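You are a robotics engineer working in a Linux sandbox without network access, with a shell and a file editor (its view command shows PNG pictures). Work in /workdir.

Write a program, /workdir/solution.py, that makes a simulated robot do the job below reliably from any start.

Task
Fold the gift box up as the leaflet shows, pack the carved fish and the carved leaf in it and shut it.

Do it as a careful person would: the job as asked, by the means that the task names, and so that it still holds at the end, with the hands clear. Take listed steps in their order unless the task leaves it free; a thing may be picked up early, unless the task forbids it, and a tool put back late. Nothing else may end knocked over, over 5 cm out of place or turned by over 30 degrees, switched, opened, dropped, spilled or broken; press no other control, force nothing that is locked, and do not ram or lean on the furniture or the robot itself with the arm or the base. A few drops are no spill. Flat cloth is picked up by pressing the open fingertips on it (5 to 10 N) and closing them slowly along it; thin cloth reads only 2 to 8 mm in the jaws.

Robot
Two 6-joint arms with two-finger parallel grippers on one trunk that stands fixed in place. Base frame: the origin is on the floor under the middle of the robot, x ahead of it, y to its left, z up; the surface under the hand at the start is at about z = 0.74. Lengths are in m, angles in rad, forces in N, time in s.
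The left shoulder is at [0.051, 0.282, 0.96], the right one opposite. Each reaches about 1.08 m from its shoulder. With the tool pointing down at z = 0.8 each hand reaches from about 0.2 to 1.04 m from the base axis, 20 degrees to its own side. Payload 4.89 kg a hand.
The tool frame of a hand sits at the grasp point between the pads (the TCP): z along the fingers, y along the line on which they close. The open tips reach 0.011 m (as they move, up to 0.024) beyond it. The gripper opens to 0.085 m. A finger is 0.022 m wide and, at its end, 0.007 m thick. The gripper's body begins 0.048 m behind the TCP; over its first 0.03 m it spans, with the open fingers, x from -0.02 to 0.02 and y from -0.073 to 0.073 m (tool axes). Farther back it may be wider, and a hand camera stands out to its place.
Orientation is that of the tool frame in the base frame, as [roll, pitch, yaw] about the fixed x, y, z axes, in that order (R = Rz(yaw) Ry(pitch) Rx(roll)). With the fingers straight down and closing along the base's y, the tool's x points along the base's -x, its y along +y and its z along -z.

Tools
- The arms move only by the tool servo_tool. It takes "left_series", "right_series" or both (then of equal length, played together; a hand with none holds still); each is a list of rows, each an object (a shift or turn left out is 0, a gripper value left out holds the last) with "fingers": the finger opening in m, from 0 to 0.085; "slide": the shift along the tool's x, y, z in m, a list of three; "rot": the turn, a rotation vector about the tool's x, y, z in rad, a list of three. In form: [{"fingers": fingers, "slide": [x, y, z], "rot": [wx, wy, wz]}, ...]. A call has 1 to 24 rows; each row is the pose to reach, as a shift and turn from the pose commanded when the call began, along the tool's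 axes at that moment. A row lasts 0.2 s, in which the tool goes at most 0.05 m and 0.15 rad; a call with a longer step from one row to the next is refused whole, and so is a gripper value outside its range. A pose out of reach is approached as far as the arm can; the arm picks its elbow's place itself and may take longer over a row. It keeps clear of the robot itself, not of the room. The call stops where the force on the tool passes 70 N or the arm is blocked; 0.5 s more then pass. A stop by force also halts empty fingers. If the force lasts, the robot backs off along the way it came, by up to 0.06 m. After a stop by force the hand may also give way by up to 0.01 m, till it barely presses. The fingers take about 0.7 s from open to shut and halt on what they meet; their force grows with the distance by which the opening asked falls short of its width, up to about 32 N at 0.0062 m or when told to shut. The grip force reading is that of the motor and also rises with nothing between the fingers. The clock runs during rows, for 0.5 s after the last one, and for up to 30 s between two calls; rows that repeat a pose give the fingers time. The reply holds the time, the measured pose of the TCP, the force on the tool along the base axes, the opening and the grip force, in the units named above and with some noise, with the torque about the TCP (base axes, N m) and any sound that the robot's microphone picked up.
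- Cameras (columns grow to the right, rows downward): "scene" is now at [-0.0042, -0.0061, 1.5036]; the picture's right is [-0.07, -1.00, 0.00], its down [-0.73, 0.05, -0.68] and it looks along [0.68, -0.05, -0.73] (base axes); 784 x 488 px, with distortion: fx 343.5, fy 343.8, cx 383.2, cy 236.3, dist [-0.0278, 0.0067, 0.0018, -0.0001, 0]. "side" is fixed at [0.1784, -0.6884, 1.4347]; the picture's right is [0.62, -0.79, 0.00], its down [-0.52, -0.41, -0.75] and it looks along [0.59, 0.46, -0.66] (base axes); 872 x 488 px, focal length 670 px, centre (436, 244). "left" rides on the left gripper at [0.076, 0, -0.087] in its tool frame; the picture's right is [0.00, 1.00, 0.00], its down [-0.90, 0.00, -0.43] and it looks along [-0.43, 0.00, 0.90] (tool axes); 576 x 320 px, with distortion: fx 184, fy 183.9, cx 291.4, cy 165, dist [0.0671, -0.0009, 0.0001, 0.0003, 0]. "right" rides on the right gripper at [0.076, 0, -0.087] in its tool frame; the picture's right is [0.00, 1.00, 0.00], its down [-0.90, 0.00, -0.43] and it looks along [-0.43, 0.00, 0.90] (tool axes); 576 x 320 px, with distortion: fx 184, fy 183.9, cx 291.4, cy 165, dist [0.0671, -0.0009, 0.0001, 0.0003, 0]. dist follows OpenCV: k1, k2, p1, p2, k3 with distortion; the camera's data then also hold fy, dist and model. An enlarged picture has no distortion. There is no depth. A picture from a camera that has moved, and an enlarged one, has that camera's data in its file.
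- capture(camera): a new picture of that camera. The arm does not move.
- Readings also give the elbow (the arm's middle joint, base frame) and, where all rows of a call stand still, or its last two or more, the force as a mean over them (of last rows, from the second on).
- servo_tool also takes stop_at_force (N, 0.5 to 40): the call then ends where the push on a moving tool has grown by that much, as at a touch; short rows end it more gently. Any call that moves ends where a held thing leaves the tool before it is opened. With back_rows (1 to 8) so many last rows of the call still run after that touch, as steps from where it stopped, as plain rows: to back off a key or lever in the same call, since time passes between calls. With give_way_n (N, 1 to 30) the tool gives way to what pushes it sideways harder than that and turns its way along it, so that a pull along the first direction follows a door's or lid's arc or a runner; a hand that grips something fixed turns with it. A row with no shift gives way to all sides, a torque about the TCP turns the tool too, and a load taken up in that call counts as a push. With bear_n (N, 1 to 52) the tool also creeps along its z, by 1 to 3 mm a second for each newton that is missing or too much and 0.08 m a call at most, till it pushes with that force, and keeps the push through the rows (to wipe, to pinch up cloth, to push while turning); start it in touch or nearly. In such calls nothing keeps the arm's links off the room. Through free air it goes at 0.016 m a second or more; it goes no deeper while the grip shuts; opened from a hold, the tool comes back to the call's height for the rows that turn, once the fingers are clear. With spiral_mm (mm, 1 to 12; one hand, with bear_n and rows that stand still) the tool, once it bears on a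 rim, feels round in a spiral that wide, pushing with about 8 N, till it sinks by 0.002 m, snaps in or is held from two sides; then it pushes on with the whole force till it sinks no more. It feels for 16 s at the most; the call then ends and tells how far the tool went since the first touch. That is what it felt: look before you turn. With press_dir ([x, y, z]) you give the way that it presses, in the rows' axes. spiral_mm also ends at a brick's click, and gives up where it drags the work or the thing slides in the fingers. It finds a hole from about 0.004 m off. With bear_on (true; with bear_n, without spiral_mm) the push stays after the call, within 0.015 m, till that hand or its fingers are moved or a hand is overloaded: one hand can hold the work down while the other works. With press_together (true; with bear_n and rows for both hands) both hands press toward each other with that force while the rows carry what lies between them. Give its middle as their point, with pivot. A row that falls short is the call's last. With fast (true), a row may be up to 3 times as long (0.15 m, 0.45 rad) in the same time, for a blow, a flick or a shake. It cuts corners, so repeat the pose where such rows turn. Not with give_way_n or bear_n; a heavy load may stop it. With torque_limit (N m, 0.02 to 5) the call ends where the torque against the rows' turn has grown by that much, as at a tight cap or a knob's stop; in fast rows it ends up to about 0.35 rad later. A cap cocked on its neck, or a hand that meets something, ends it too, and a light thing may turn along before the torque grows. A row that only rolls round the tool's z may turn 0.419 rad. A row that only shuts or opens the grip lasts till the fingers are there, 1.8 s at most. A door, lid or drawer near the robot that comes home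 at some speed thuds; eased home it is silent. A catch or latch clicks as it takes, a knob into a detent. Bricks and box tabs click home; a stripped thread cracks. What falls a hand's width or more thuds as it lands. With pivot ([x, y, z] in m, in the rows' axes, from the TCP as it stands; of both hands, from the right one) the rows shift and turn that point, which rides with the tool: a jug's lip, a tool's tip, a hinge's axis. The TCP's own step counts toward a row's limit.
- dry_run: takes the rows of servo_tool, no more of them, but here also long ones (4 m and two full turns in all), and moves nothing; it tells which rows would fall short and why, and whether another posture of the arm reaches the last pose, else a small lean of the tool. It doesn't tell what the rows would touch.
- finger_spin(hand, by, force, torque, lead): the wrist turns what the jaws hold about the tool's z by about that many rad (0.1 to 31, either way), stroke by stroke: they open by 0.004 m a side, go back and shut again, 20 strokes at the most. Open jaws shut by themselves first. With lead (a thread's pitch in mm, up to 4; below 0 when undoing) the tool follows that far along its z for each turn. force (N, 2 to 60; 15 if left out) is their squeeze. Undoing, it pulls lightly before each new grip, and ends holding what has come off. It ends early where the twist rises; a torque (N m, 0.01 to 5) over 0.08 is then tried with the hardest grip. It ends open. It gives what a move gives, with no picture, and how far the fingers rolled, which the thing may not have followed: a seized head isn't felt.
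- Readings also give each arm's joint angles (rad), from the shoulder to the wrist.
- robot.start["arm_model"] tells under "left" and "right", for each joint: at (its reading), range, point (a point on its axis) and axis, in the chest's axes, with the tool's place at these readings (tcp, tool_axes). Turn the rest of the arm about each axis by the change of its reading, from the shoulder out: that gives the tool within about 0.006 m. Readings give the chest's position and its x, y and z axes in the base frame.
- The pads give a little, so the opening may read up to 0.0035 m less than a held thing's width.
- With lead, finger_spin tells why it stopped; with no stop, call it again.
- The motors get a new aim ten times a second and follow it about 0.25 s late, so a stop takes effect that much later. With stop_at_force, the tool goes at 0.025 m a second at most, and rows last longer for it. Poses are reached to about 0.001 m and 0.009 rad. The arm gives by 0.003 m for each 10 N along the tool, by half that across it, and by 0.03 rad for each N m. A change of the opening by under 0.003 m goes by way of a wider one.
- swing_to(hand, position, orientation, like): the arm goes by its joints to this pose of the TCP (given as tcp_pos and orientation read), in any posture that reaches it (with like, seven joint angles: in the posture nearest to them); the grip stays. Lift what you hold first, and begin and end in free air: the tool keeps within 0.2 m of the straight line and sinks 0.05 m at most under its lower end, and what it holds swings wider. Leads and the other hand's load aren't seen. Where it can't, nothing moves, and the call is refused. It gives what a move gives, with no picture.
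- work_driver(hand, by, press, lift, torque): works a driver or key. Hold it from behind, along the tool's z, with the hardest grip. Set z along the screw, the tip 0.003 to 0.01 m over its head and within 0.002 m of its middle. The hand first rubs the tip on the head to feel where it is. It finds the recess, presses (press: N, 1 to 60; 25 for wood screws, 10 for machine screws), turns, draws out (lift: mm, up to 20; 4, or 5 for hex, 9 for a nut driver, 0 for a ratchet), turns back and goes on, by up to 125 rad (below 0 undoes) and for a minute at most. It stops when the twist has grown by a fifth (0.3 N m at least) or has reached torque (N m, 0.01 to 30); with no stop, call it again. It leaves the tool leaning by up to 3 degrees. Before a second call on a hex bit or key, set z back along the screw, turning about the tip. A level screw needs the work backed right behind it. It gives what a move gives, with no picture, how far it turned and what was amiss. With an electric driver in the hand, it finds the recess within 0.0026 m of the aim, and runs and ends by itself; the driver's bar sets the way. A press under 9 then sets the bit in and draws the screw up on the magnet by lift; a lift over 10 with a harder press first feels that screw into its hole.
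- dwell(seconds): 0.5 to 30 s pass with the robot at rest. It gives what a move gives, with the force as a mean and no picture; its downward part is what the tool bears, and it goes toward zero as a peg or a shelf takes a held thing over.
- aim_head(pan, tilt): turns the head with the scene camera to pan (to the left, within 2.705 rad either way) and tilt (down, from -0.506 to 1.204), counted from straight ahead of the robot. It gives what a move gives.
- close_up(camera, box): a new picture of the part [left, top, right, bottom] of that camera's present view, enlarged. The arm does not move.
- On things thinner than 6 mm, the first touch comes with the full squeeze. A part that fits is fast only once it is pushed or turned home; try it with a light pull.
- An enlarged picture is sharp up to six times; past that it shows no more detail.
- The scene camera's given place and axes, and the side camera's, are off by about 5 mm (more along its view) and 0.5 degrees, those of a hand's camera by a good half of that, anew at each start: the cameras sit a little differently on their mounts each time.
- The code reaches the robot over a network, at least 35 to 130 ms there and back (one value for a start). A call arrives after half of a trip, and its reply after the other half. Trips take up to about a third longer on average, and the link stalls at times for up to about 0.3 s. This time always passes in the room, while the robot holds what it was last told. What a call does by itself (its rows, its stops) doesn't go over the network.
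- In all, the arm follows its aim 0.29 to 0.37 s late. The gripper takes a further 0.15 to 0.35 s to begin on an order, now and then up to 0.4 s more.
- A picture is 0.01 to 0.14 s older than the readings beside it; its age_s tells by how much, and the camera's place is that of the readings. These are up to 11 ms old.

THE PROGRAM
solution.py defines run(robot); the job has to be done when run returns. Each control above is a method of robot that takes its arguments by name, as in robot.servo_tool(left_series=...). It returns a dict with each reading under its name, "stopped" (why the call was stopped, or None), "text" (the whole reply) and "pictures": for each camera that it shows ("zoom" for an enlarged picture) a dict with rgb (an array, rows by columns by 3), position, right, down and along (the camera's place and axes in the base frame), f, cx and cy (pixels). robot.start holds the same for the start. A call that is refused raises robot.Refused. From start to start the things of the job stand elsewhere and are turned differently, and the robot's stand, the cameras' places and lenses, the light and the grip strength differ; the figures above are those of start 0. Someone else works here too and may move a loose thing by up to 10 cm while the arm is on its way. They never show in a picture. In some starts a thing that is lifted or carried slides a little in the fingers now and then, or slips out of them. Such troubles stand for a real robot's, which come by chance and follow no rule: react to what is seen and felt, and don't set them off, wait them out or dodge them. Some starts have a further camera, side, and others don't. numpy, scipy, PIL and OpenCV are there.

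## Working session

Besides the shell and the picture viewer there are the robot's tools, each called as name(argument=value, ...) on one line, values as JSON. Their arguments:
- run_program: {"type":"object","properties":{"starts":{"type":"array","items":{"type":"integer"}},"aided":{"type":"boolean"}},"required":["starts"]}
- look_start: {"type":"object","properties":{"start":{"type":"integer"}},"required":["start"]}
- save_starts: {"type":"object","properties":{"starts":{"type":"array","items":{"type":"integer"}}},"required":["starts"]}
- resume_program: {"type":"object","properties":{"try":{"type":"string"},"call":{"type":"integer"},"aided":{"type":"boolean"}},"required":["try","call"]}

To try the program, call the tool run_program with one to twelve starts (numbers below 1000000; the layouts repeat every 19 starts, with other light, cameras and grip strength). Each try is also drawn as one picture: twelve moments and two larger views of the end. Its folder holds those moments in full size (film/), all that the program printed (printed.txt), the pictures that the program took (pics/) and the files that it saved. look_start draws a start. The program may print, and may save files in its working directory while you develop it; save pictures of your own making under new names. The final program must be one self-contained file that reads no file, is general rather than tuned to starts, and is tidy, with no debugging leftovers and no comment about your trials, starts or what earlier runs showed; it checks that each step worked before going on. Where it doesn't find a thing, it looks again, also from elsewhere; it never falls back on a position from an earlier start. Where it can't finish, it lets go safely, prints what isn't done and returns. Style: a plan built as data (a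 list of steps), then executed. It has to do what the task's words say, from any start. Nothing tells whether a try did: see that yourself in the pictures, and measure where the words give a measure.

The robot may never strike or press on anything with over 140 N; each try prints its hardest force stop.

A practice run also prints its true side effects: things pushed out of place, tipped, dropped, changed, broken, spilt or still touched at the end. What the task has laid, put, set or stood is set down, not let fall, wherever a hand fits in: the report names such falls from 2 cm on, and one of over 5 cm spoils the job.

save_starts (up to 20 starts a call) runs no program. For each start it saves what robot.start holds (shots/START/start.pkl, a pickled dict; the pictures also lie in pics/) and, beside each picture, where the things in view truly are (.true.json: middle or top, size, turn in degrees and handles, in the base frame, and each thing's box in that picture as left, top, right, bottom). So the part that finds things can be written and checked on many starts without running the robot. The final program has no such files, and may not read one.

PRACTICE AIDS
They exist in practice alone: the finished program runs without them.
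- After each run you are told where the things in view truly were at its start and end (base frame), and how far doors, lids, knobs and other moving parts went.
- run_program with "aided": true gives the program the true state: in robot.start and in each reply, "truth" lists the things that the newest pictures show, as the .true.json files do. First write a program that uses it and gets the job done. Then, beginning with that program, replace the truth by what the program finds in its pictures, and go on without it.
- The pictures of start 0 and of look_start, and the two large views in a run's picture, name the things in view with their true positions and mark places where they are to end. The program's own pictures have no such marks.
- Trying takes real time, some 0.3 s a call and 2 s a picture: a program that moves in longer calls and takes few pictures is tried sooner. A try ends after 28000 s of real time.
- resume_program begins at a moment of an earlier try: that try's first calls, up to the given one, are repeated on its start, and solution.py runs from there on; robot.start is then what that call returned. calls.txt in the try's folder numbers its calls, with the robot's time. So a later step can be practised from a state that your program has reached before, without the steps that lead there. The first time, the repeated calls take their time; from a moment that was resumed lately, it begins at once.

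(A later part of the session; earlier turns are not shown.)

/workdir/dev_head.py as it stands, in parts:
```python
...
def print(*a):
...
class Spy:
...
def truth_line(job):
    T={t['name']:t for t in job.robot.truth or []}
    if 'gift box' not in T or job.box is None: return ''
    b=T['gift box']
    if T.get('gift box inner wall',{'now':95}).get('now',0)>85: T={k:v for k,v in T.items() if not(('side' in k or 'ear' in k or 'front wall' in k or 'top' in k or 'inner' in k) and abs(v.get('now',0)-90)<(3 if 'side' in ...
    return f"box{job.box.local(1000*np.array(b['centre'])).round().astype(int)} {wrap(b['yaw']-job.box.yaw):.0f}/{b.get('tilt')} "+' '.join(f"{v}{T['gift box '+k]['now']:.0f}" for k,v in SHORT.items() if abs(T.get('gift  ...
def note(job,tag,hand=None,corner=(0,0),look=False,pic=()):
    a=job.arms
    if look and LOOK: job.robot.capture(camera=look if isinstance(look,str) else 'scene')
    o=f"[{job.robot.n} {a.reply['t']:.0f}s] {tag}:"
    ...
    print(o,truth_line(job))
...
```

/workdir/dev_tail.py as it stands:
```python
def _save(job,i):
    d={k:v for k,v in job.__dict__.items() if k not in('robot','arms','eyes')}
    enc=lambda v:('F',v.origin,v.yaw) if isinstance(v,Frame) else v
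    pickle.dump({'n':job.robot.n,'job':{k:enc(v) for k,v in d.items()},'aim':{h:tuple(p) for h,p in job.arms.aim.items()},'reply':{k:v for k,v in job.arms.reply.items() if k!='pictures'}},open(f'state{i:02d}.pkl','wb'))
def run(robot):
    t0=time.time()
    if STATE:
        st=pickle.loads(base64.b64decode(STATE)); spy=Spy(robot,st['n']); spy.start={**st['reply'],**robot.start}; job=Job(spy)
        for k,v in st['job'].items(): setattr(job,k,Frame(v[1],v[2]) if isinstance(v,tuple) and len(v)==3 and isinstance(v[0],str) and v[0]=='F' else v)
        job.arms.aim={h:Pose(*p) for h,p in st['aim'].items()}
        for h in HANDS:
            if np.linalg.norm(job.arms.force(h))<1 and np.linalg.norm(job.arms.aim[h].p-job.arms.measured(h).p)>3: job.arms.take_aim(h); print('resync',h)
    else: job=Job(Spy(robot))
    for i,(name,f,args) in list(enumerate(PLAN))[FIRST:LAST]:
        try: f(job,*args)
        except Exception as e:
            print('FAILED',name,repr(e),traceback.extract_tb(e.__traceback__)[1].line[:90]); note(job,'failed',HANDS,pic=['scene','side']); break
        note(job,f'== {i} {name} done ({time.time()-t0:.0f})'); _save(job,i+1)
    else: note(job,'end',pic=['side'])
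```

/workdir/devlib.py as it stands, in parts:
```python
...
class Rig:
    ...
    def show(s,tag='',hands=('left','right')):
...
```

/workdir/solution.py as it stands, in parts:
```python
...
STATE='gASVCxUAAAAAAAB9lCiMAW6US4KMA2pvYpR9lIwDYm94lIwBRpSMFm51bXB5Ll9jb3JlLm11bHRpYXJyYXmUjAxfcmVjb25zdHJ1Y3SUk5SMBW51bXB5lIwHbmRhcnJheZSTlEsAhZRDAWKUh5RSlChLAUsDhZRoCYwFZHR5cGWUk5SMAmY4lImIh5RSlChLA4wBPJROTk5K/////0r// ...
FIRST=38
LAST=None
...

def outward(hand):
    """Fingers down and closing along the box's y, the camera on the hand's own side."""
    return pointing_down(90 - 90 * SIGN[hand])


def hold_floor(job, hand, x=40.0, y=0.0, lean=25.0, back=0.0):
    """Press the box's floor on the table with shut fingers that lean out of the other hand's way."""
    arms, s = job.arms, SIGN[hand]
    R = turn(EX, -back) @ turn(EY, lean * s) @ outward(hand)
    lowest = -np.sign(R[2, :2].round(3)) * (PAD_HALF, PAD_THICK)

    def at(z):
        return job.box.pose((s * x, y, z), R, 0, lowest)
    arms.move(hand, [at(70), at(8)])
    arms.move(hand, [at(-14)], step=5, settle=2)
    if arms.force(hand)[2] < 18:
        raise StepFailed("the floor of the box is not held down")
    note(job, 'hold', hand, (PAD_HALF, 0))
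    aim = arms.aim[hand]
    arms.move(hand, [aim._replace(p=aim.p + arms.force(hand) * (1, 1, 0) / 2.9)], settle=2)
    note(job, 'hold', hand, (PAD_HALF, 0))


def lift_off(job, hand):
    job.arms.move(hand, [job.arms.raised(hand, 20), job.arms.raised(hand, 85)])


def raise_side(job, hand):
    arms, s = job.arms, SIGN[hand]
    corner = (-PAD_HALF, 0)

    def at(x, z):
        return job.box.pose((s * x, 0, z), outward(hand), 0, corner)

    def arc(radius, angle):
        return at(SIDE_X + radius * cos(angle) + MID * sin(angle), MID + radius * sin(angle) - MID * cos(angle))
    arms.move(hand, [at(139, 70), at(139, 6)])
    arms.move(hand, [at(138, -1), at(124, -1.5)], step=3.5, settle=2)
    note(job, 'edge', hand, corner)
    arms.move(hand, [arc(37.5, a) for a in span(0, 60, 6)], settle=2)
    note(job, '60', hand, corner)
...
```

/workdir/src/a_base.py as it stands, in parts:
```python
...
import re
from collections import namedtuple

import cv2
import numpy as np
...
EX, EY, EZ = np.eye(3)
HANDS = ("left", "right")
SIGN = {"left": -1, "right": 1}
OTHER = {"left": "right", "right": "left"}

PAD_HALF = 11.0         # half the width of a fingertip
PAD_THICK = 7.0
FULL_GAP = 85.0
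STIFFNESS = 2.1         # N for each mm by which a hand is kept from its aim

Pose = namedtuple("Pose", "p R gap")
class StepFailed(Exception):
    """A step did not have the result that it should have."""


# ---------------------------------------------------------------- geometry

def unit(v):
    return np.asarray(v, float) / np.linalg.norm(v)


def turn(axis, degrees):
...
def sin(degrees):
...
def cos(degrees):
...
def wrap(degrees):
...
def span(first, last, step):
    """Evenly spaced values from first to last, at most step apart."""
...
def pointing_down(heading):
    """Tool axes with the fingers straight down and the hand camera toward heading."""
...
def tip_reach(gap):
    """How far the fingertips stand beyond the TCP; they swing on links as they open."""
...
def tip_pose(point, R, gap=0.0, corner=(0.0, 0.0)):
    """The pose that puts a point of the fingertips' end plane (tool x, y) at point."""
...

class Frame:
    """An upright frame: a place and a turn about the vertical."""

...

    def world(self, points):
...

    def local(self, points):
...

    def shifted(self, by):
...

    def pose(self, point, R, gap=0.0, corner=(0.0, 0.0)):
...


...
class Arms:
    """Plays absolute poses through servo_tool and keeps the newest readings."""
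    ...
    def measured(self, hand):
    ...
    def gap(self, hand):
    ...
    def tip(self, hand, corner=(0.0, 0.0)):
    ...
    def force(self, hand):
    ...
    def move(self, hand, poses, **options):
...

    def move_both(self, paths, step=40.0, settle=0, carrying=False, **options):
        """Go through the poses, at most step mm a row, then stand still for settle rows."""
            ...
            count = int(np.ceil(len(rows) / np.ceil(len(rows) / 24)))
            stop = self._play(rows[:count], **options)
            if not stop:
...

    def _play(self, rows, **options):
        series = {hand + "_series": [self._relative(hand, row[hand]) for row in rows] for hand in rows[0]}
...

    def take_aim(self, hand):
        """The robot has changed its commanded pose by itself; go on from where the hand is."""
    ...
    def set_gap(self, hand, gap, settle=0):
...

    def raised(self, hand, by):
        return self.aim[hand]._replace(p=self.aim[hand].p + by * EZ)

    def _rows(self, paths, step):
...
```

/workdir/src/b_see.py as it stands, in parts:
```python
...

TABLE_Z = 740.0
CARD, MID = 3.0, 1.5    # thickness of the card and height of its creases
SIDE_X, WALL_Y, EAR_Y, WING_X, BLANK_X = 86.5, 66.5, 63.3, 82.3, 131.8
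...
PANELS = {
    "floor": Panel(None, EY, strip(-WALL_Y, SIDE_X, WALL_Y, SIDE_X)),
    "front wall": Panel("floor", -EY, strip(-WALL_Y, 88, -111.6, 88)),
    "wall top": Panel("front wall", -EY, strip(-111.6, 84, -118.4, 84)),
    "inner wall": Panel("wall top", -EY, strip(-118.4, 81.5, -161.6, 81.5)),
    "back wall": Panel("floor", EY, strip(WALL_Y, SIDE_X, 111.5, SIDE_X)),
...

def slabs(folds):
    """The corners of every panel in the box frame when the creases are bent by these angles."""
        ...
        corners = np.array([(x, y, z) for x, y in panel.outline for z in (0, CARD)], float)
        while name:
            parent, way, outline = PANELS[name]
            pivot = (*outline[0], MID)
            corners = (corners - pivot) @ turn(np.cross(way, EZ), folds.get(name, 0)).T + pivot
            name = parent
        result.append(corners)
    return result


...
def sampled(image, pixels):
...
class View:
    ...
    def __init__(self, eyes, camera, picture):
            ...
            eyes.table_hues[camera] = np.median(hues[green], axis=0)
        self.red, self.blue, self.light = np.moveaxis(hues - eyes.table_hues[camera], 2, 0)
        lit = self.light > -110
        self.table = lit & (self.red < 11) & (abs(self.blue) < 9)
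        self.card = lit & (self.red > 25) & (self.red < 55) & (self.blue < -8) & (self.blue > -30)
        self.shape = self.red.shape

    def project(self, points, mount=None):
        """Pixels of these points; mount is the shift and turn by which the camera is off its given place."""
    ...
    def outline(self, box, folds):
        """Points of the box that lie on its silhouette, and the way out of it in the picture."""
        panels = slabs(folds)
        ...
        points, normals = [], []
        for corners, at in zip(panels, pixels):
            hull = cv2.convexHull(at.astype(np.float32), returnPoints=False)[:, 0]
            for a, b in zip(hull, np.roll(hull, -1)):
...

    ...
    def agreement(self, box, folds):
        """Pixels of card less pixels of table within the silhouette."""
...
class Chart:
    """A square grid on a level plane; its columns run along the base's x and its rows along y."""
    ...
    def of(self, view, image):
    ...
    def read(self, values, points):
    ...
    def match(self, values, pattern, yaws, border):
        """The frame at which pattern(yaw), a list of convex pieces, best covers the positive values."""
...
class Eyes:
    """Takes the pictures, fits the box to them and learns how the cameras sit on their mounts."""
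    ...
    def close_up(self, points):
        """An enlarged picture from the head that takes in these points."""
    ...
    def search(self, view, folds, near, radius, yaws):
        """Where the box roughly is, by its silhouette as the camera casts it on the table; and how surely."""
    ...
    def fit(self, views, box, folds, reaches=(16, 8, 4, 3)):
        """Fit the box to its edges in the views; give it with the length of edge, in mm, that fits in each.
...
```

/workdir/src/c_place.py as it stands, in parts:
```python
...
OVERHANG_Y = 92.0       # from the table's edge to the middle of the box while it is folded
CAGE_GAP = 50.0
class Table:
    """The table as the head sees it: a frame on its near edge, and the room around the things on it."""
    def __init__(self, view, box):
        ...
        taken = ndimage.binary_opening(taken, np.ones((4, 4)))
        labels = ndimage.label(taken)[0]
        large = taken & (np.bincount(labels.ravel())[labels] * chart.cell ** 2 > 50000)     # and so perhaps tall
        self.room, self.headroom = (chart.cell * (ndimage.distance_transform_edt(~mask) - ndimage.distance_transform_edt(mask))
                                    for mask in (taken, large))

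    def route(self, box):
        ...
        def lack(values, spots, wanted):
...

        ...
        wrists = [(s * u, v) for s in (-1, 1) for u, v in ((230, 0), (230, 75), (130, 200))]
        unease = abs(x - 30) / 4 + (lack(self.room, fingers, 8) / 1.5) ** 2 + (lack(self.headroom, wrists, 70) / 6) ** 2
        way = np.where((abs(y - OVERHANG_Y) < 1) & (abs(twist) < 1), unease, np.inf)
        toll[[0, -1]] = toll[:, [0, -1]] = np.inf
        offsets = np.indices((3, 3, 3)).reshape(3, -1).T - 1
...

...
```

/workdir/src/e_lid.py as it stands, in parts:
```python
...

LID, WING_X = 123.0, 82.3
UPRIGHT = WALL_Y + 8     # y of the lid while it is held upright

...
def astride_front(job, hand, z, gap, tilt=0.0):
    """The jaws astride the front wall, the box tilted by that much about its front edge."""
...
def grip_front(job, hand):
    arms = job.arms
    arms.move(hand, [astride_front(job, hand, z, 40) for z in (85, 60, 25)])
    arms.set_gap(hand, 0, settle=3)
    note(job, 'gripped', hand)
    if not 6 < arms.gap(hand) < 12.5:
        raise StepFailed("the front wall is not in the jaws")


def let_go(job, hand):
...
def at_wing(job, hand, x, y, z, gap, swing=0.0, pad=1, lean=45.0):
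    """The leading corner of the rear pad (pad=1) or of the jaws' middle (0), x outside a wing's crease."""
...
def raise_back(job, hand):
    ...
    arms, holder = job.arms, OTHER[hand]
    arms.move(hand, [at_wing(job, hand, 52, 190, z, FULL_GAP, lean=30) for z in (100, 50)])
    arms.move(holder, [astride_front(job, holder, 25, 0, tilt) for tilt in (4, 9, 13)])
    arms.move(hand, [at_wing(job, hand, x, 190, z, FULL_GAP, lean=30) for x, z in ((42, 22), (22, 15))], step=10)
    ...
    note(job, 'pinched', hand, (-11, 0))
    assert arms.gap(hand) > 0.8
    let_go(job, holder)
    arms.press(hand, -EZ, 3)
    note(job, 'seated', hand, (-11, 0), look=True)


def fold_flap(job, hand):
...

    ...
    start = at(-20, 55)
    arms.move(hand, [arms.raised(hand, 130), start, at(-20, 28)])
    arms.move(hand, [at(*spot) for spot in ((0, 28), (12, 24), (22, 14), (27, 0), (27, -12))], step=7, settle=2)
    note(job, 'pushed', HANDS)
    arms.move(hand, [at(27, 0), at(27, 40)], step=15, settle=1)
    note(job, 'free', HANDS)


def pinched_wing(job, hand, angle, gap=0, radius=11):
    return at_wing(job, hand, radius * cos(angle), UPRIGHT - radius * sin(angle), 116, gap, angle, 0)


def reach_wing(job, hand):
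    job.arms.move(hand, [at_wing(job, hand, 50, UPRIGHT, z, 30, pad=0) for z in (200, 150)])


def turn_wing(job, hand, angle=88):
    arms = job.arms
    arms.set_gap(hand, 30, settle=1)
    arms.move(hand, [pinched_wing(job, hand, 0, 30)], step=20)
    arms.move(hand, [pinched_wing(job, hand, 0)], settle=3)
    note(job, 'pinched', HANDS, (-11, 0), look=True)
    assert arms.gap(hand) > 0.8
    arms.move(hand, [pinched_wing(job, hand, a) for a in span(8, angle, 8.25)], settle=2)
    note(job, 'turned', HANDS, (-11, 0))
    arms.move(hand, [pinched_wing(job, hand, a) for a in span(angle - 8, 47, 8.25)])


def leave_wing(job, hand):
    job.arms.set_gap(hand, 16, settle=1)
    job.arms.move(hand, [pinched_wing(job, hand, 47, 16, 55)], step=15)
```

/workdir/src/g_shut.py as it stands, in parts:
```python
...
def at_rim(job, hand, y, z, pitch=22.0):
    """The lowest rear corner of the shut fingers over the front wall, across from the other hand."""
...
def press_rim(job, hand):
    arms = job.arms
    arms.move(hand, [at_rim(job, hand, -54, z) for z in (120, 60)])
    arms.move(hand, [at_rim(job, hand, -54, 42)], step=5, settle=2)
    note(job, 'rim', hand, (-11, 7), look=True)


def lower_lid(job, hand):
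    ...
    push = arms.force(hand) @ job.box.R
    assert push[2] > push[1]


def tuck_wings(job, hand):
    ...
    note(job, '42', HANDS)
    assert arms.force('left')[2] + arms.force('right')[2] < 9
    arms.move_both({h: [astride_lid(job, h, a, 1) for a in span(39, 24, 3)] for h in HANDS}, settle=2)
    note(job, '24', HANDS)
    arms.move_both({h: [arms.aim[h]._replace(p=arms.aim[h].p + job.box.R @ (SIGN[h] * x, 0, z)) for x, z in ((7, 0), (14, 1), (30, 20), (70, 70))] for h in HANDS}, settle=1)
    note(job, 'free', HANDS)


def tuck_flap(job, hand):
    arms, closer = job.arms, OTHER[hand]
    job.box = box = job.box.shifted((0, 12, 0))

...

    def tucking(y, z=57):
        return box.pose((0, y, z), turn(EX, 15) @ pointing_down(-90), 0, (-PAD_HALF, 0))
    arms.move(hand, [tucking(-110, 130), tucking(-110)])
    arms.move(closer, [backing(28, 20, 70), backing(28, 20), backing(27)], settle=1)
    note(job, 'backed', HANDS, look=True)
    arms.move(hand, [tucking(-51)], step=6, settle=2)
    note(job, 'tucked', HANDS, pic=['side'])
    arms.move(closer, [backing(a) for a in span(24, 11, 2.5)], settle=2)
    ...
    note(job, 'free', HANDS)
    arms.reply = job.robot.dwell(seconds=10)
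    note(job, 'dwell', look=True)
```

```bash
cd /workdir && python3 - <<'E'
import re
p='src/a_base.py'; s=open(p).read()
s=s.replace('''STIFFNESS = 2.1         # N for each mm by which a hand is kept from its aim
''','')
s=s.replace('''    """A step did not have the result that it should have."""

''','''    """A step did not have the result that it should have."""


def require(condition, trouble):
    if not condition:
        raise StepFailed(trouble)

''',1)
s=s.replace('''    def _play(self, rows, **options):''','''    def feel(self, hand, poses, newtons, step=3.0):
        """Go slowly through the poses; tell whether the hand was stopped on the way."""
        return bool(self._play(self._rows({hand: poses}, step), stop_at_force=newtons))

    def _play(self, rows, **options):''')
s=s.replace('''    def raised(self, hand, by):
        return self.aim[hand]._replace(p=self.aim[hand].p + by * EZ)
''','''    def travel(self, goals, height, **options):
        """Take the hands up until their tips are that high over the table, across, and down to their goals."""
        def lifted(pose):
            return raised(pose, max(0, TABLE_Z + height - pose.p[2] - pose.R[2, 2] * tip_reach(pose.gap)))
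        self.move_both({hand: [lifted(self.aim[hand]), lifted(goal), goal] for hand, goal in goals.items()}, **options)
''')
s=s.replace('''class Frame:''','''def raised(pose, by):
    return pose._replace(p=pose.p + by * EZ)


class Frame:''')
s=s.replace('''PAD_HALF = 11.0 ''','''TABLE_Z = 740.0
PAD_HALF = 11.0 ''')
s=s.replace("def move_both(self, paths, step=40.0, settle=0, carrying=False, **options):","def move_both(self, paths, step=40.0, settle=0, carrying=False):").replace("self._play(rows[:count], **options)","self._play(rows[:count])")
open(p,'w').write(s)

p='src/b_see.py'; s=open(p).read()
s=s.replace("TABLE_Z = 740.0\n","")
s=s.replace('''def slabs(folds):''','''def creases(name):
    """The creases between a panel and the floor, each named after the panel that it carries."""
    return [name] + creases(PANELS[name].parent) if PANELS[name].parent else []


def slabs(folds):''')
s=s.replace('''        while name:
            parent, way, outline = PANELS[name]
            pivot = (*outline[0], MID)
            corners = (corners - pivot) @ turn(np.cross(way, EZ), folds.get(name, 0)).T + pivot
            name = parent
''','''        for crease in creases(name):
            pivot = (*PANELS[crease].outline[0], MID)
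            corners = (corners - pivot) @ turn(np.cross(PANELS[crease].way, EZ), folds.get(crease, 0)).T + pivot
''')
s=s.replace('''        """Points of the box that lie on its silhouette, and the way out of it in the picture."""''','''        """Silhouette points of the panels that are flat or square, and the way out of it in the picture."""''')
s=s.replace('''        for corners, at in zip(panels, pixels):
''','''        for name, corners, at in zip(PANELS, panels, pixels):
            if any(folds.get(crease, 0) % 90 for crease in creases(name)):
                continue
''')
s=s.replace('''        self.red, self.blue, self.light = np.moveaxis(hues - eyes.table_hues[camera], 2, 0)
        lit = self.light > -110
        self.table = lit & (self.red < 11) & (abs(self.blue) < 9)
        self.card = lit & (self.red > 25) & (self.red < 55) & (self.blue < -8) & (self.blue > -30)
        self.shape = self.red.shape
''','''        red, blue, light = np.moveaxis(hues - eyes.table_hues[camera], 2, 0)
        lit, warm, purple = light > -110, red - blue, red + blue
        self.red, self.shape = red, red.shape
        self.table = lit & (red < 11) & (abs(blue) < 9)
        self.grey = ~self.table & (warm < 24)
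        self.board = self.grey & (light > -50)
        self.card = lit & (red > 25) & (red < 55) & (blue < -8) & (purple > 8) & (purple < 30)
        self.carving = {"fish": (light > -25) & (warm > 24) & (warm < 45) & (purple > 8) & (purple < 27),
                        "leaf": lit & (warm > 33) & (warm < 78) & (purple > 28) & (purple < 55)}
''')
open(p,'w').write(s)

p='src/c_place.py'; s=open(p).read()
s=s.replace('''        labels = ndimage.label(taken)[0]
        large = taken & (np.bincount(labels.ravel())[labels] * chart.cell ** 2 > 50000)     # and so perhaps tall
''','''        labels = ndimage.label(ndimage.binary_opening(taken & (chart.of(view, view.grey) > 0.5)))[0]
        tall = (labels > 0) & (np.bincount(labels.ravel())[labels] * chart.cell ** 2 > 40000)   # leaflet and walls
''').replace("for mask in (taken, large))","for mask in (taken, tall))")
s=s.replace('''        unease = abs(x - 30) / 4 + (lack(self.room, fingers, 8) / 1.5) ** 2 + (lack(self.headroom, wrists, 70) / 6) ** 2
        way = np.where((abs(y - OVERHANG_Y) < 1) & (abs(twist) < 1), unease, np.inf)
''','''        unease = (abs(x - 30) / 4 + 3 * abs(twist) + 3 * toll
                  + (lack(self.room, fingers, 8) / 1.5) ** 2 + (lack(self.headroom, wrists, 70) / 6) ** 2)
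        way = np.where((abs(y - OVERHANG_Y) < 1) & (abs(twist) < 11), unease, np.inf)
''')
s+='''def outward(hand):
    """Fingers down and closing along the box's y, the camera on the hand's own side."""
    return pointing_down(90 - 90 * SIGN[hand])


def park(job, hands=HANDS, height=150):
    """Take the hands out of the head's view of the table."""
    job.arms.travel({hand: tip_pose((470, -SIGN[hand] * 420, TABLE_Z + 250), pointing_down(180), FULL_GAP)
                     for hand in hands}, height, step=48)


def find_blank(job):
    """Give the table as it is now, and find the blank from the head or else from a hand."""
    park(job)
    for camera in ("scene", "right", "left"):
        view = job.eyes.look(camera)
        sureness, box = job.eyes.search(view, {}, np.array([720, -100, TABLE_Z]), 500, range(0, 360, 5))
        if sureness > 0.6:
            job.box = job.eyes.fit([view], box, {}, (6, 3, 2))[0]
            return Table(job.eyes.overview, job.box)
    raise StepFailed("the blank is not seen")


def survey(job, views=()):
    """Fit the blank to pictures from both hands and the head; tell whether it lies still, where it was."""
    eyes = job.eyes
    views = [*views, eyes.look("left"), eyes.look("right"), eyes.close_up(surroundings(job.box))]
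    mounts = dict(eyes.mounts)
    box, lengths = eyes.fit(views, job.box, {}, (20, 10, 5, 3, 3))
    note(job, f'survey {lengths} {eyes.mounts}', box=box)
    if min(lengths[:-1]) < 200 or lengths[-1] < 350:
        eyes.mounts = mounts
        return False
    job.box = box
    return True


def surroundings(box, margin=30):
    return box.world([(x * (BLANK_X + margin), y, z) for x in (-1, 1)
                      for y, z in ((-165 - margin, 0), (272 + margin, 0), (200 + margin, 130))])


class Cage:
    """Both hands at the blank's side edges, two fingertips each, for as much of a route as the arms can follow."""

    def __init__(self, table, route):
        def leg(facing):
            return list(takewhile(lambda frame: facing * cos(frame.yaw - table.frame.yaw) > -0.06, route))

        def room(y):
            spots = [(s * x, y + v, 0) for s in (-1, 1) for x in (145, 160) for v in (-32, 32)]
            return min(table.chart.read(table.room, route[0].world(spots)).min(), 20)
        self.facing = max((1, -1), key=lambda facing: len(leg(facing)))
        self.frames = leg(self.facing)
        self.y = max((0, 12, -12), key=room)
        self.heading = {}
        for hand in HANDS:
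            heading = 90 - 90 * SIGN[hand] * self.facing
            beyond_wrist = max(cos(frame.yaw + heading) for frame in self.frames) > 0.7
            self.heading[hand] = heading + 180 * beyond_wrist

    def poses(self, frame, x, z, gap=CAGE_GAP):
        return {hand: frame.pose((SIGN[hand] * self.facing * (x + PAD_HALF), self.y, z), pointing_down(self.heading[hand]), gap)
                for hand in HANDS}

    def follow(self, arms, stations, **options):
        arms.move_both({hand: [self.poses(*station)[hand] for station in stations] for hand in HANDS}, **options)

    def slide(self, job):
        """Slide the blank along the frames; tell whether the fingers had it between them."""
        arms, box, wide, tight = job.arms, job.box, BLANK_X + 8, BLANK_X - 2.3
        self.follow(arms, [(box, wide, z) for z in (40, 12, 6, 3, 0.5)], settle=2)
        note(job, 'down', HANDS)
        caged = all(arms.force(hand)[2] < 4.5 for hand in HANDS)
        if caged:
            self.follow(arms, [(box, tight, 0.5)], step=3, settle=2)
            note(job, 'caged', HANDS)
            caged = self.facing * (arms.force("right") - arms.force("left")) @ box.R[:, 0] > 2.5
        if caged:
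            self.follow(arms, [(frame, tight, 0.5) for frame in self.frames], settle=2)
            job.box = self.frames[-1]
            note(job, 'moved', HANDS, look=True)
        self.follow(arms, [(job.box, wide - 2, z) for z in (0.5, 20)] + [(job.box, wide, 120, FULL_GAP)], settle=1)
        return caged


def bring_blank(job):
    """Slide and turn the blank until its front flaps reach over the table's edge, where a finger gets under them."""
    arms = job.arms
    for _ in range(8):
        table = find_blank(job)
        cage = Cage(table, table.route(job.box))
        arms.travel(cage.poses(job.box, BLANK_X + 8, 120, FULL_GAP), 120, step=48, settle=1)
        if not survey(job):
            continue
        job.table = table = Table(job.eyes.overview, job.box)
        route = table.route(job.box)
        rough, cage = cage, Cage(table, route)
        if (rough.facing, rough.heading) != (cage.facing, cage.heading) or not cage.slide(job) or len(cage.frames) < len(route):
            continue
        views = [job.eyes.look(hand) for hand in HANDS]
        for heading in (-90, None):
            arms.move_both({hand: [job.box.pose((SIGN[hand] * 150, 0, 120), pointing_down(heading or cage.heading[hand] + 180), FULL_GAP)]
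                            for hand in HANDS}, settle=1)
            if heading:
                views += [job.eyes.look(hand) for hand in HANDS]
        if survey(job, views) and np.linalg.norm(route[-1].local(job.box.origin)) < 11:
            return
    raise StepFailed("the blank does not come to the table's edge")


'''
open(p,'w').write(s)
p='src/a_base.py'; s=open(p).read()
s=s.replace("from collections import namedtuple\n","from collections import namedtuple\nfrom itertools import takewhile\n")
open(p,'w').write(s)
E
cat > src/d_fold.py <<'E'
# ---------------------------------------------------------------- the tray

def locate(job):
    """Find the box anew from the head; give the view."""
    eyes, folds = job.eyes, job.folds
    view = eyes.close_up(surroundings(job.box))
    box, (length,) = eyes.fit([view], job.box, folds, (10, 5, 3))
    note(job, f'locate {length}', box=box)
    if length < 200:
        view = eyes.close_up(surroundings(job.box, 140))
        box = eyes.search(view, folds, job.box.origin, 420, job.box.yaw + np.arange(-48, 49, 3))[1]
        box, (length,) = eyes.fit([view], box, folds)
        require(length >= 200, "the box is not seen")
    job.box = box
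    return view


def check_fold(job, crease, unfolded):
    """See that the box looks as job.folds has it, and not as it would with this crease at the other angle."""
    view = locate(job)
    folded, failed = (view.agreement(job.box, folds) for folds in (job.folds, {**job.folds, crease: unfolded}))
    note(job, f'check {crease} {folded} {folded - failed}')
    if failed > folded + 40:
        job.folds[crease] = unfolded
        raise StepFailed(f"the {crease} is not folded")


def hold_floor(job, hand, x=40.0, y=0.0, lean=25.0, back=0.0):
    """Take over pressing the box's floor on the table, with shut fingers that lean out of the other hand's way."""
    arms, s = job.arms, SIGN[hand]
    R = turn(EX, -back) @ turn(EY, lean * s) @ outward(hand)
    lowest = -np.sign(R[2, :2].round(3)) * (PAD_HALF, PAD_THICK)
    if job.holder == hand:
        return

    def at(z):
        return job.box.pose((s * x, y, z), R, 0, lowest)
    arms.travel({hand: at(8)}, 70)
    arms.move(hand, [at(-14)], step=5, settle=2)
    require(arms.force(hand)[2] > 18 and arms.tip(hand, lowest)[2] < TABLE_Z + 8, "the floor of the box is not held down")
    aim = arms.aim[hand]
    arms.move(hand, [aim._replace(p=aim.p + arms.force(hand) * (1, 1, 0) / 2.9)], settle=2)     # no sideways push
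    note(job, 'hold', hand, lowest)
    if job.holder:
        lift_off(job, job.holder)
    job.holder = hand


def lift_off(job, hand):
    job.arms.move(hand, [raised(job.arms.aim[hand], by) for by in (20, 85)])
    if job.holder == hand:
        job.holder = None


def raise_side(job, hand):
    """Lift the side by pushing on its edge, and bend it far over so that it springs back to upright."""
    arms, s = job.arms, SIGN[hand]
    corner = (-PAD_HALF, 0)

    def at(x, z):
        return job.box.pose((s * x, 0, z), outward(hand), 0, corner)

    def arc(radius, angle):
        return at(SIDE_X + radius * cos(angle) + MID * sin(angle), MID + radius * sin(angle) - MID * cos(angle))
    hold_floor(job, OTHER[hand])
    arms.travel({hand: at(139, 6)}, 70)
    arms.move(hand, [at(138, -1), at(124, -1.5)], step=3.5, settle=2)
    note(job, 'edge', hand, corner)
    require(s * arms.force(hand) @ job.box.R[:, 0] > 8, "the edge of the side is not felt")
    arms.move(hand, [arc(37.5, a) for a in span(0, 60, 6)], settle=2)
    arms.move(hand, [arc(np.interp(a, (60, 100, 135), (37.5, 39, 42)), a) for a in span(68, 138, 8)], settle=2)
    arms.move(hand, [arc(42, a) for a in span(144, 176, 6)], settle=2)
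    note(job, 'flat', hand, corner)
    arms.move(hand, [arc(42, 140), arc(44, 115), at(75, 50), at(80, 70)], step=12)
    job.folds.update({hand + " side": 85, hand + " front ear": -38, hand + " back ear": -38})
    check_fold(job, hand + " side", 0)


def fold_ear(job, hand, end):
    """Sweep the ear in with one finger while the other backs the side, and pinch its crease."""
    arms, s = job.arms, SIGN[hand]
    way, pinch = (1, 0) if end == "back" else (-1, 17)

    def at(x, y, z=18, gap=36):
        return job.box.pose((s * x, way * y, z), pointing_down(-90), gap)
    arms.travel({hand: at(164, 98)}, 70)
    arms.move(hand, [at(84, 98), at(74, 85), at(74, 66), at(72.5, 58), at(72.5, 42)], step=12, settle=2)
    arms.move(hand, [at(75, 42, gap=22)] * 2 + [at(79, 42, gap=pinch)] * 2 + [at(81, 42, gap=pinch)], settle=2)
    note(job, 'pinched', hand)
    arms.move(hand, [at(80, 42, gap=21)] * 3 + [at(76, 42, gap=26)] * 2 + [at(72.5, 42)] * 2)
    arms.move(hand, [at(72.5, 58), at(74, 80), at(74, 85, 70)], step=20)
    job.folds[f"{hand} {end} ear"] = 88
    check_fold(job, f"{hand} {end} ear", -38)


def at_front(job, hand, y, z, lean, gap=FULL_GAP, depth=0.0):
    """The jaws astride the front wall; (y, z) is on the outer pad, depth from its tip."""
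    s, R = SIGN[hand], turn(EX, lean) @ outward(hand)
    return job.box.pose((s * 15, y, z) + depth * R[:, 2], R, gap, (0, s * gap / 2))


def raise_front(job, hand):
    """Get a finger under the flaps beyond the table's edge, bend the top crease, and stand the wall up."""
    arms = job.arms

    def at(*place):
        return at_front(job, hand, *place)

    def under_end(angle, lean, radius=93):
        return at(-WALL_Y - radius * cos(angle), radius * sin(angle), lean, 48, 15)

    def about_top(angle, radius, depth):
        return at(-111 - radius * cos(angle) - MID * sin(angle), 7 + radius * sin(angle) - MID * cos(angle), 0, 48, depth)

    def about_foot(angle, radius):
        return at(-WALL_Y - radius * cos(angle), MID + radius * sin(angle), 50)
    if job.holder:
        lift_off(job, job.holder)
    hold_floor(job, OTHER[hand], 0, 32, 0, 35)
    locate(job)
    start = under_end(0, 30, 105)
    arms.move(hand, [raised(start, 90), start])
    arms.move(hand, [under_end(a, 30) for a in span(0, 20, 5)] + [under_end(20, k) for k in span(24, 0, 8)], step=9, settle=2)
    note(job, '20', hand)
    arms.move(hand, [about_top(a, 49, 15) for a in span(36, 88, 8)], settle=2)
    arms.move(hand, [about_top(a, 34, 0) for a in span(96, 136, 9)], settle=2)
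    note(job, '130', hand)
    arms.move(hand, [at(-112, 42, 0, 48), at(-125, 62, 0, 48)], step=20)
    arms.move(hand, [at(-125 - 35 * k, 62 - 22 * k, 50 * k) for k in span(0, 1, 0.16)] + [at(-125, -4, 50), about_foot(-7, 44)])
    note(job, 'under', hand)
    arms.move(hand, [about_foot(a, np.interp(a, (30, 80), (43, 39))) for a in span(0, 84, 8)], settle=2)
    note(job, '86', hand)
    job.folds.update({"front wall": 45, "wall top": 57})


def roll_front(job, hand):
    """Roll the inner wall over the ears, and rock the pinched wall until its tabs snap into their slots."""
    arms, s = job.arms, SIGN[hand]

    def at(*place):
        return at_front(job, hand, *place)

    def on_top(z):
        return job.box.pose((s * 30, -63, z), turn(EY, 15 * s) @ outward(hand), 0, (PAD_HALF, 0))
    arms.heard = ""
    arms.move(hand, [at(-70, 39, 50, gap) for gap in span(80, 42, 5.5)], settle=1)
    arms.move(hand, [at(-70, 39, lean, 42) for lean in span(43, 0, 8)]
              + [at(-69, z, 0, gap) for z, gap in ((32, 42), (26, 38), (20, 34), (15, 30), (11, 26), (9, 26))], step=4, settle=2)
    note(job, 'down', hand)
    arms.move(hand, [at(-68, 9, 0, 19)._replace(gap=0)], settle=3)
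    for _ in range(4):
        for lean in (14, -5):
            arms.move(hand, [at(-68, 9, lean, max(arms.gap(hand) - 6, 10))._replace(gap=0)], settle=1)
            note(job, f'lean {lean}', hand)
        if arms.gap(hand) < 11:
            break
    arms.move(hand, [at(-68, 9, 0, 10)._replace(gap=0)], settle=1)
    thickness = arms.gap(hand)
    arms.set_gap(hand, 26, settle=3)
    arms.travel({hand: on_top(55)}, 85, settle=1)
    require(thickness < 11.5, "the inner wall does not come home")
    arms.move(hand, [on_top(40)], step=5, settle=2)
    note(job, 'seated', hand, (PAD_HALF, 0))
    lift_off(job, job.holder)
    lift_off(job, hand)
    require(arms.heard.count("click") >= 2, "the tabs did not click into their slots")
    job.folds = {name: 90 for name in PANELS if name.endswith(("side", "ear")) or name in ("front wall", "wall top", "inner wall")}


E
python3 - <<'E'
p='/workdir/src/e_lid.py'; s=open(p).read()
s=s.replace("LID, WING_X = 123.0, 82.3\n","")
s=s.replace('''    arms.move(hand, [astride_front(job, hand, z, 40) for z in (85, 60, 25)])
''','''    arms.move(hand, [astride_front(job, hand, z, 40) for z in (85, 60, 25)])
''')
s=s.replace('''    if not 6 < arms.gap(hand) < 12.5:
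        raise StepFailed("the front wall is not in the jaws")
''','''    require(6 < arms.gap(hand) < 12.5, "the front wall is not in the jaws")
''')
s=s.replace('''    arms.move(hand, [at_wing(job, hand, 52, 190, z, FULL_GAP, lean=30) for z in (100, 50)])
''','''    arms.move_both({h: [job.box.pose((SIGN[h] * 150, 0, 100), turn(EY, SIGN[h] * 30) @ outward(h), 40)] for h in HANDS})
    locate(job)
    grip_front(job, holder)
    arms.move(hand, [at_wing(job, hand, 52, 190, z, FULL_GAP, lean=30) for z in (100, 50)])
''')
s=s.replace('''    assert arms.gap(hand) > 0.8
    let_go''','''    require(arms.gap(hand) > 1.2, "the lid is not in the jaws")
    let_go''')
s=s.replace('''    note(job, 'seated', hand, (-11, 0), look=True)
''','''    note(job, 'seated', hand, (-11, 0))
    job.folds["back wall"] = 36
''').replace(", look=True","")
s=s.replace("arms.raised(hand, 130)","raised(arms.aim[hand], 130)")
s=s.replace('''    note(job, 'pushed', HANDS)
    arms.move(hand, [at(27, 0), at(27, 40)], step=15, settle=1)
    note(job, 'free', HANDS)
''','''    note(job, 'pushed', HANDS)
    felt = np.linalg.norm(arms.force(hand))
    arms.move(hand, [at(27, 0), at(27, 40)], step=15)
    require(felt > 1.5, "the flap is not felt")
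    job.folds["flap"] = 58
''')
s=s[:s.index('def pinched_wing')]+'''def pinched_wing(job, hand, angle, gap=0, radius=11):
    return at_wing(job, hand, radius * cos(angle), UPRIGHT - radius * sin(angle), 116, gap, angle, 0)


def turn_wing(job, hand):
    """Pinch the wing and bend it square, no farther: its spring against the side is what keeps the lid shut."""
    arms = job.arms
    arms.set_gap(hand, 30, settle=1)
    arms.move(hand, [pinched_wing(job, hand, 0, 30)], step=20)
    arms.move(hand, [pinched_wing(job, hand, 0)], settle=3)
    require(arms.gap(hand) > 1.2, "the wing is not in the jaws")
    arms.move(hand, [pinched_wing(job, hand, a) for a in span(8, 88, 8.25)], settle=2)
    note(job, 'turned', HANDS, (-11, 0))
    require(arms.gap(hand) > 1.2, "the wing slid out of the jaws")
    arms.move(hand, [pinched_wing(job, hand, a) for a in span(80, 47, 8.25)])
    job.folds[hand + " wing"] = 43


def leave_wing(job, hand):
    job.arms.set_gap(hand, 16, settle=1)
    job.arms.move(hand, [pinched_wing(job, hand, 47, 16, 55)], step=15)


def fold_wings(job, hand):
    """The hands take turns at holding the lid up; then it is let back while the tray is held."""
    arms, other = job.arms, OTHER[hand]
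    arms.move(hand, [at_wing(job, hand, 50, UPRIGHT, z, 30, pad=0) for z in (200, 150)])
    turn_wing(job, hand)
    turn_wing(job, other)
    leave_wing(job, other)
    arms.move(other, [job.box.pose((SIGN[other] * 100, -40, 130), turn(EY, SIGN[other] * 35) @ outward(other), 40)])
    grip_front(job, other)
    leave_wing(job, hand)
    let_go(job, other)


'''
open(p,'w').write(s)
E
cat > src/f_pack.py <<'E'
# ---------------------------------------------------------------- packing

def oval(middle, length, width, sharpness):
    along = np.cos(np.linspace(0, np.pi, 13))
    return [(middle + length / 2 * x, s * width / 2 * (1 - x * x) ** sharpness) for x in along for s in (-1, 1)]


CARVINGS = {"fish": [oval(11, 86, 41, 0.5), [(-28, 7), (-55, 17), (-55, -17), (-28, -7)]],
            "leaf": [oval(8, 93, 50, 0.8), [(-35, 3), (-54, 3), (-54, -3), (-35, -3)]]}
WIDEST = 8.0            # where along a carving it is gripped
WAIST = 10.0            # half its height
BOARD = 9.0
SLANT = 30.0            # the carvings are too long to lie square in the box


def carving_at(name, frame):
    return [frame.world(np.pad(piece, ((0, 0), (0, 1)))) for piece in CARVINGS[name]]


def spot(view, name, middle, radius, cell, yaws):
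    """How surely the carving shows on the level of middle, and its frame there."""
    chart = Chart(middle, radius, cell)
    shown = ndimage.grey_closing(chart.of(view, view.carving[name]), int(4 / cell) + 2)
    return chart.match(2 * shown - 1, lambda yaw: carving_at(name, Frame((0, 0, 0), yaw)), yaws, int(np.ceil(8 / cell)))


def see_carving(view, name, middle, radius):
    """The frame of the carving, or None where it does not show."""
    rough = spot(view, name, middle, radius, 4, range(0, 360, 10))[1]
    sureness, frame = spot(view, name, rough.origin, 90, 1.2,
                           [rough.yaw + half + a for half in (0, 180) for a in range(-10, 11, 2)])
    note(None, f'see {name} {sureness:.2f} {frame.origin} {wrap(frame.yaw):.0f}')
    return frame if sureness > 0.45 else None


def look_down(job, hand, place, heading=165.0, height=130.0):
    """A picture from the hand, with its camera straight above place."""
    over = Frame((place[0], place[1], TABLE_Z), heading)
    job.arms.travel({hand: over.pose((-55, 0, height), pointing_down(0), FULL_GAP)}, height, settle=1)
    return job.eyes.look(hand)


def find_carving(job, hand, name):
    """Look for the carving from the head, then from the hand over the box and over the rest of the table."""
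    level = TABLE_Z + BOARD + WAIST
    area = job.table.frame.world([(x, y, 0) for x in (-480, 420) for y in (0, 480)])
    frame = see_carving(job.eyes.close_up(area), name, (*job.table.frame.world((-30, 440, 0))[:2], level), 450)
    for x in (0, -250, -450):
        if frame is None:
            place = job.box.world((x, -20 - x / 4, level - TABLE_Z))
            frame = see_carving(look_down(job, hand, place, height=200), name, place, 260)
    require(frame, f"the {name} is not seen")
    return frame


def facing_robot(yaw):
    """Of the two headings along yaw, the one that the wrist has most room about."""
    return 165 + wrap(2 * (yaw - 165)) / 2


def pick(job, hand, name, frame):
    """Grip the carving across its widest part, after looking at it from right above."""
    arms, width = job.arms, np.ptp(CARVINGS[name][0], axis=0)[1]
    for _ in range(4):
        last, view = frame, look_down(job, hand, frame.origin, facing_robot(frame.yaw), 110)
        frame = see_carving(view, name, last.origin, 180)
        require(frame, f"the {name} is no longer where it was")
        if np.linalg.norm(frame.origin - last.origin) < 25:
            break
    beside = frame.world([(x, s * y, -WAIST) for x in (0, 8, 16) for y in (width / 2 + 8, width / 2 + 14) for s in (-1, 1)])
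    foot = BOARD if sampled(view.board, view.project(beside)).mean() > 0.3 else CARD
    grip = Frame((*frame.world((WIDEST, 0, 0))[:2], TABLE_Z + foot), last.yaw + wrap(2 * (frame.yaw - last.yaw)) / 2)

    def at(z, gap=width + 20):
        return grip.pose((0, 0, z), pointing_down(facing_robot(last.yaw) - last.yaw), width)._replace(gap=gap)
    arms.move(hand, [at(90), at(56)])
    blocked = arms.feel(hand, [at(3)], 5, step=5)
    if not blocked:
        arms.move(hand, [at(3, 0)], settle=3)
    note(job, f'gripped {foot}', hand)
    if blocked or abs(arms.gap(hand) - width) > 5:
        arms.move(hand, [arms.aim[hand]._replace(gap=width + 14)] * 3 + [at(110, width + 14)])
        raise StepFailed(f"the {name} is not in the jaws")


def stow(job, hand, name, x):
    """Carry the carving over its place, see how it lies in the jaws, and set it down on the floor of the box."""
    arms, box, width = job.arms, job.box, job.arms.gap(hand)
    above = box.pose((x, 4, 64), pointing_down(-90 - SLANT), width)._replace(gap=0)
    arms.travel({hand: above}, 64, step=30, settle=1, carrying=True)
    held = see_carving(job.eyes.look(hand), name, arms.tip(hand) + (0, 0, WAIST - 3), 100)
    shift = np.zeros(3)
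    if held:
        outline = box.local(np.concatenate(carving_at(name, held)))
        shift[:2] = x - box.local(held.origin)[0], 3.5 - (outline[:, 1].min() + outline[:, 1].max()) / 2
    note(job, f'carried {shift}', hand)
    above = above._replace(p=above.p + box.R @ shift)
    arms.feel(hand, [above, raised(above, -54)], 5, step=5) or arms.feel(hand, [raised(above, -60)], 3, step=1.5)
    note(job, 'down', hand)
    require(arms.tip(hand)[2] < TABLE_Z + 20 or arms.gap(hand) < width - 10, f"the {name} does not go into the box")
    arms.set_gap(hand, width + 9, settle=2)
    lift_off(job, hand)


def is_packed(job, name, frame, x):
    outline = job.box.local(np.concatenate(carving_at(name, frame)))
    note(job, f'packed? {outline.min(axis=0)} {outline.max(axis=0)}')
    return (abs(outline[:, 0]).max() < 83 and -56 < outline[:, 1].min() and outline[:, 1].max() < 63
            and abs(job.box.local(frame.origin)[0] - x) < 12)


def pack(job, hand, name, x):
    park(job)
    locate(job)
    pick(job, hand, name, find_carving(job, hand, name))
    stow(job, hand, name, x)
    middle = job.box.world((0, 0, CARD + WAIST))
    frame = see_carving(look_down(job, hand, middle, job.box.yaw - 90 - SLANT), name, middle, 140)
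    require(frame and is_packed(job, name, frame, x), f"the {name} does not lie in its place in the box")


E
python3 - <<'E'
p='/workdir/src/g_shut.py'; s=open(p).read()
s=s.replace(", look=True","")
s=s.replace('''    arms.move(hand, [at_rim(job, hand, -54, z) for z in (120, 60)])
''','''    park(job)
    locate(job)
    arms.move(hand, [at_rim(job, hand, -54, z) for z in (120, 60)])
''')
s=s.replace('''    note(job, 'rim', hand, (-11, 7))
''','''    note(job, 'rim', hand, (-11, 7))
    require(arms.force(hand)[2] > 5, "the front wall is not felt")
''')
s=s.replace("    assert push[2] > push[1]\n",'''    require(push[2] > max(push[1], 0.8), "the lid's edge is not under the fingertip")\n''')
s=s.replace("    assert arms.force('left')[2] + arms.force('right')[2] < 9\n",'''    require(sum(arms.force(h)[2] for h in HANDS) < 9, "a wing is caught on the rim")\n''')
s=s.replace('''for h in HANDS}, settle=1)
    note(job, 'free', HANDS)
''','''for h in HANDS}, settle=1)
    job.folds.update({"back wall": 90, "lid": 64, "left wing": 87, "right wing": 87})
    check_fold(job, "lid", 20)
''')
s=s.replace("job.box = box = job.box.shifted((0, 12, 0))","box = job.box.shifted((0, 3, 0))")
s=s.replace("    arms.move(hand, [tucking(-110, 130), tucking(-110)])\n","    arms.move(hand, [tucking(-90, 140), tucking(-72, 105)])\n")
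s=s.replace("    arms.move(hand, [tucking(-51)], step=6, settle=2)\n","    arms.move(hand, [tucking(*spot) for spot in ((-68, 90), (-62, 80), (-55, 73), (-51, 66), (-51, 57))], step=6, settle=2)\n")
s=s.replace(", pic=['side']","")
s=s[:s.index("    arms.reply = job.robot.dwell")]+'''    park(job)
    job.folds.update({"lid": 90, "flap": 90, "left wing": 90, "right wing": 90})
    check_fold(job, "lid", 82)


'''
open(p,'w').write(s)
p='/workdir/dev_head.py'; s=open(p).read()
s=s.replace('''def note(job,tag,hand=None,corner=(0,0),look=False,pic=()):
    a=job.arms
''','''def note(job,tag,hand=None,corner=(0,0),look=False,pic=(),box=None):
    if job is None: return print('    ',tag)
    a=job.arms
    if box is not None:
        tag+=f' d{job.box.local(box.origin)[:2]} {wrap(box.yaw-job.box.yaw):.1f}'
    look=look and job.robot.truth
''')
s=s.replace("box{job.box.local(1000*np.array(b['centre'])).round().astype(int)} {wrap(b['yaw']-job.box.yaw):.0f}","box{job.box.local(1000*np.array(b['centre']))} {wrap(b['yaw']-job.box.yaw):.1f}")
open(p,'w').write(s)
p='/workdir/dev_tail.py'; s=open(p).read()
open(p,'w').write('''def _save(job,i):
    fr=lambda v:v and (v.origin,v.yaw)
    pickle.dump({'n':job.robot.n,'box':fr(job.box),'table':job.table and fr(job.table.frame),'job':{k:v for k,v in job.__dict__.items() if k not in('robot','arms','eyes','box','table')},'mounts':job.eyes.mounts,'hues':job.eyes.table_hues,
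      'aim':{h:tuple(p) for h,p in job.arms.aim.items()},'reply':{k:v for k,v in job.arms.reply.items() if k not in('pictures','truth')}},open(f'state{i:02d}.pkl','wb'))
def run(robot):
    t0=time.time()
    if STATE:
        st=pickle.loads(base64.b64decode(STATE)); spy=Spy(robot,st['n']); spy.start={**st['reply'],**robot.start}; job=Job(spy)
        job.__dict__.update(st['job']); job.box=Frame(*st['box']); job.table=Table.__new__(Table); job.table.frame=Frame(*st['table']); job.eyes.mounts=st['mounts']; job.eyes.table_hues=st['hues']
        job.arms.aim={h:Pose(*p) for h,p in st['aim'].items()}
        for h in HANDS:
            if np.linalg.norm(job.arms.force(h))<1 and np.linalg.norm(job.arms.aim[h].p-job.arms.measured(h).p)>3: job.arms.take_aim(h); print('resync',h)
    else: job=Job(Spy(robot))
    def wrapped(i,step):
        def f(job,*args):
            try: step.action(job,*args)
            except Exception as e:
                print('FAILED',step.name,repr(e),traceback.extract_tb(e.__traceback__)[1].line[:90] if isinstance(e,StepFailed) else traceback.format_exc()); note(job,'failed',HANDS,pic=['scene']); _save(job,50+i); raise
            note(job,f'== {i} {step.name} ({time.time()-t0:.0f})'); _save(job,i+1)
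        return step._replace(action=f)
    carry_out(job,[wrapped(i,s) for i,s in enumerate(PLAN)][FIRST:LAST])
    note(job,'end',pic=['scene'])
''')
E
cat > src/z_main.py <<'E'
# ---------------------------------------------------------------- the plan

class Job:
    """The robot and what is known of the work."""

    def __init__(self, robot):
        self.robot, self.arms, self.eyes = robot, Arms(robot), Eyes(robot)
        self.table = self.box = self.holder = None
        self.folds = {}


Step = namedtuple("Step", "name action arguments")

PLAN = [
    Step("bring the blank to the table's edge", bring_blank, ()),
    Step("raise the left side", raise_side, ("left",)),
    Step("raise the right side", raise_side, ("right",)),
    Step("fold the right back ear in", fold_ear, ("right", "back")),
    Step("fold the right front ear in", fold_ear, ("right", "front")),
    Step("fold the left back ear in", fold_ear, ("left", "back")),
    Step("fold the left front ear in", fold_ear, ("left", "front")),
    Step("raise the front wall", raise_front, ("left",)),
    Step("roll the front wall over and lock its tabs", roll_front, ("left",)),
    Step("raise the back wall", raise_back, ("left",)),
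    Step("fold the lid's flap in", fold_flap, ("right",)),
    Step("fold the lid's wings in", fold_wings, ("right",)),
    Step("pack the fish", pack, ("left", "fish", 37)),
    Step("pack the leaf", pack, ("left", "leaf", -37)),
    Step("hold the tray", press_rim, ("left",)),
    Step("lower the lid", lower_lid, ("right",)),
    Step("tuck the wings in", tuck_wings, ("left",)),
    Step("tuck the flap in and shut the lid", tuck_flap, ("left",)),
]


def carry_out(job, plan):
    for step in plan:
        try:
            step.action(job, *step.arguments)
        except Exception as trouble:
            print("Not done:", step.name, trouble)
            return


def run(robot):
    carry_out(Job(robot), PLAN)
E
python3 t2.py | tr '\n' ';'; python3 mont.py pics/a.png 3 600 pics/m13.png pics/m11.png pics/m02.png
```

```text
0 480.0 -90.0 goal [572. -90.] 40 171 2.1s;1 528.0 -90.0 goal [ 620. -100.] 25 -59 1.9s;2 532.0 -90.0 goal [ 624. -180.] 16 8 1.7s;3 480.0 -90.0 goal [ 572. -210.] 11 15 1.4s;4 432.0 -90.0 goal [ 524. -150.] 17 35 1.9s;5 528.0 -90.0 goal [ 620. -150.] 13 23 1.6s;6 528.0 -90.0 goal [ 620. -190.] 22 -4 1.9s;7 432.0 -90.4 goal [523.5 -30.6] 14 -12 1.3s;8 528.0 -90.0 goal [ 620. -140.] 21 -6 1.2s;9 528.0 -90.0 goal [620. -90.] 20 4 1.8s;10 480.0 -90.0 goal [572. -60.] 21 -26 1.8s;11 476.0 -90.0 goal [ 568. -240.] 16 -3 1.8s;12 528.0 -90.0 goal [620. -30.] 32 130 1.5s;13 431.0 -90.4 goal [ 522.2 -160.7] 12 15 1.2s;14 480.0 -90.0 goal [572. -80.] 12 -3 1.3s;15 528.0 -90.0 goal [ 620. -120.] 22 -28 1.4s;16 528.0 -90.0 goal [ 620. -160.] 13 -18 1.8s;17 432.0 -90.0 goal [524. -30.] 29 112 1.5s;18 529.0 -90.6 goal [620.8 -31. ] 17 -8 1.8s;
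```

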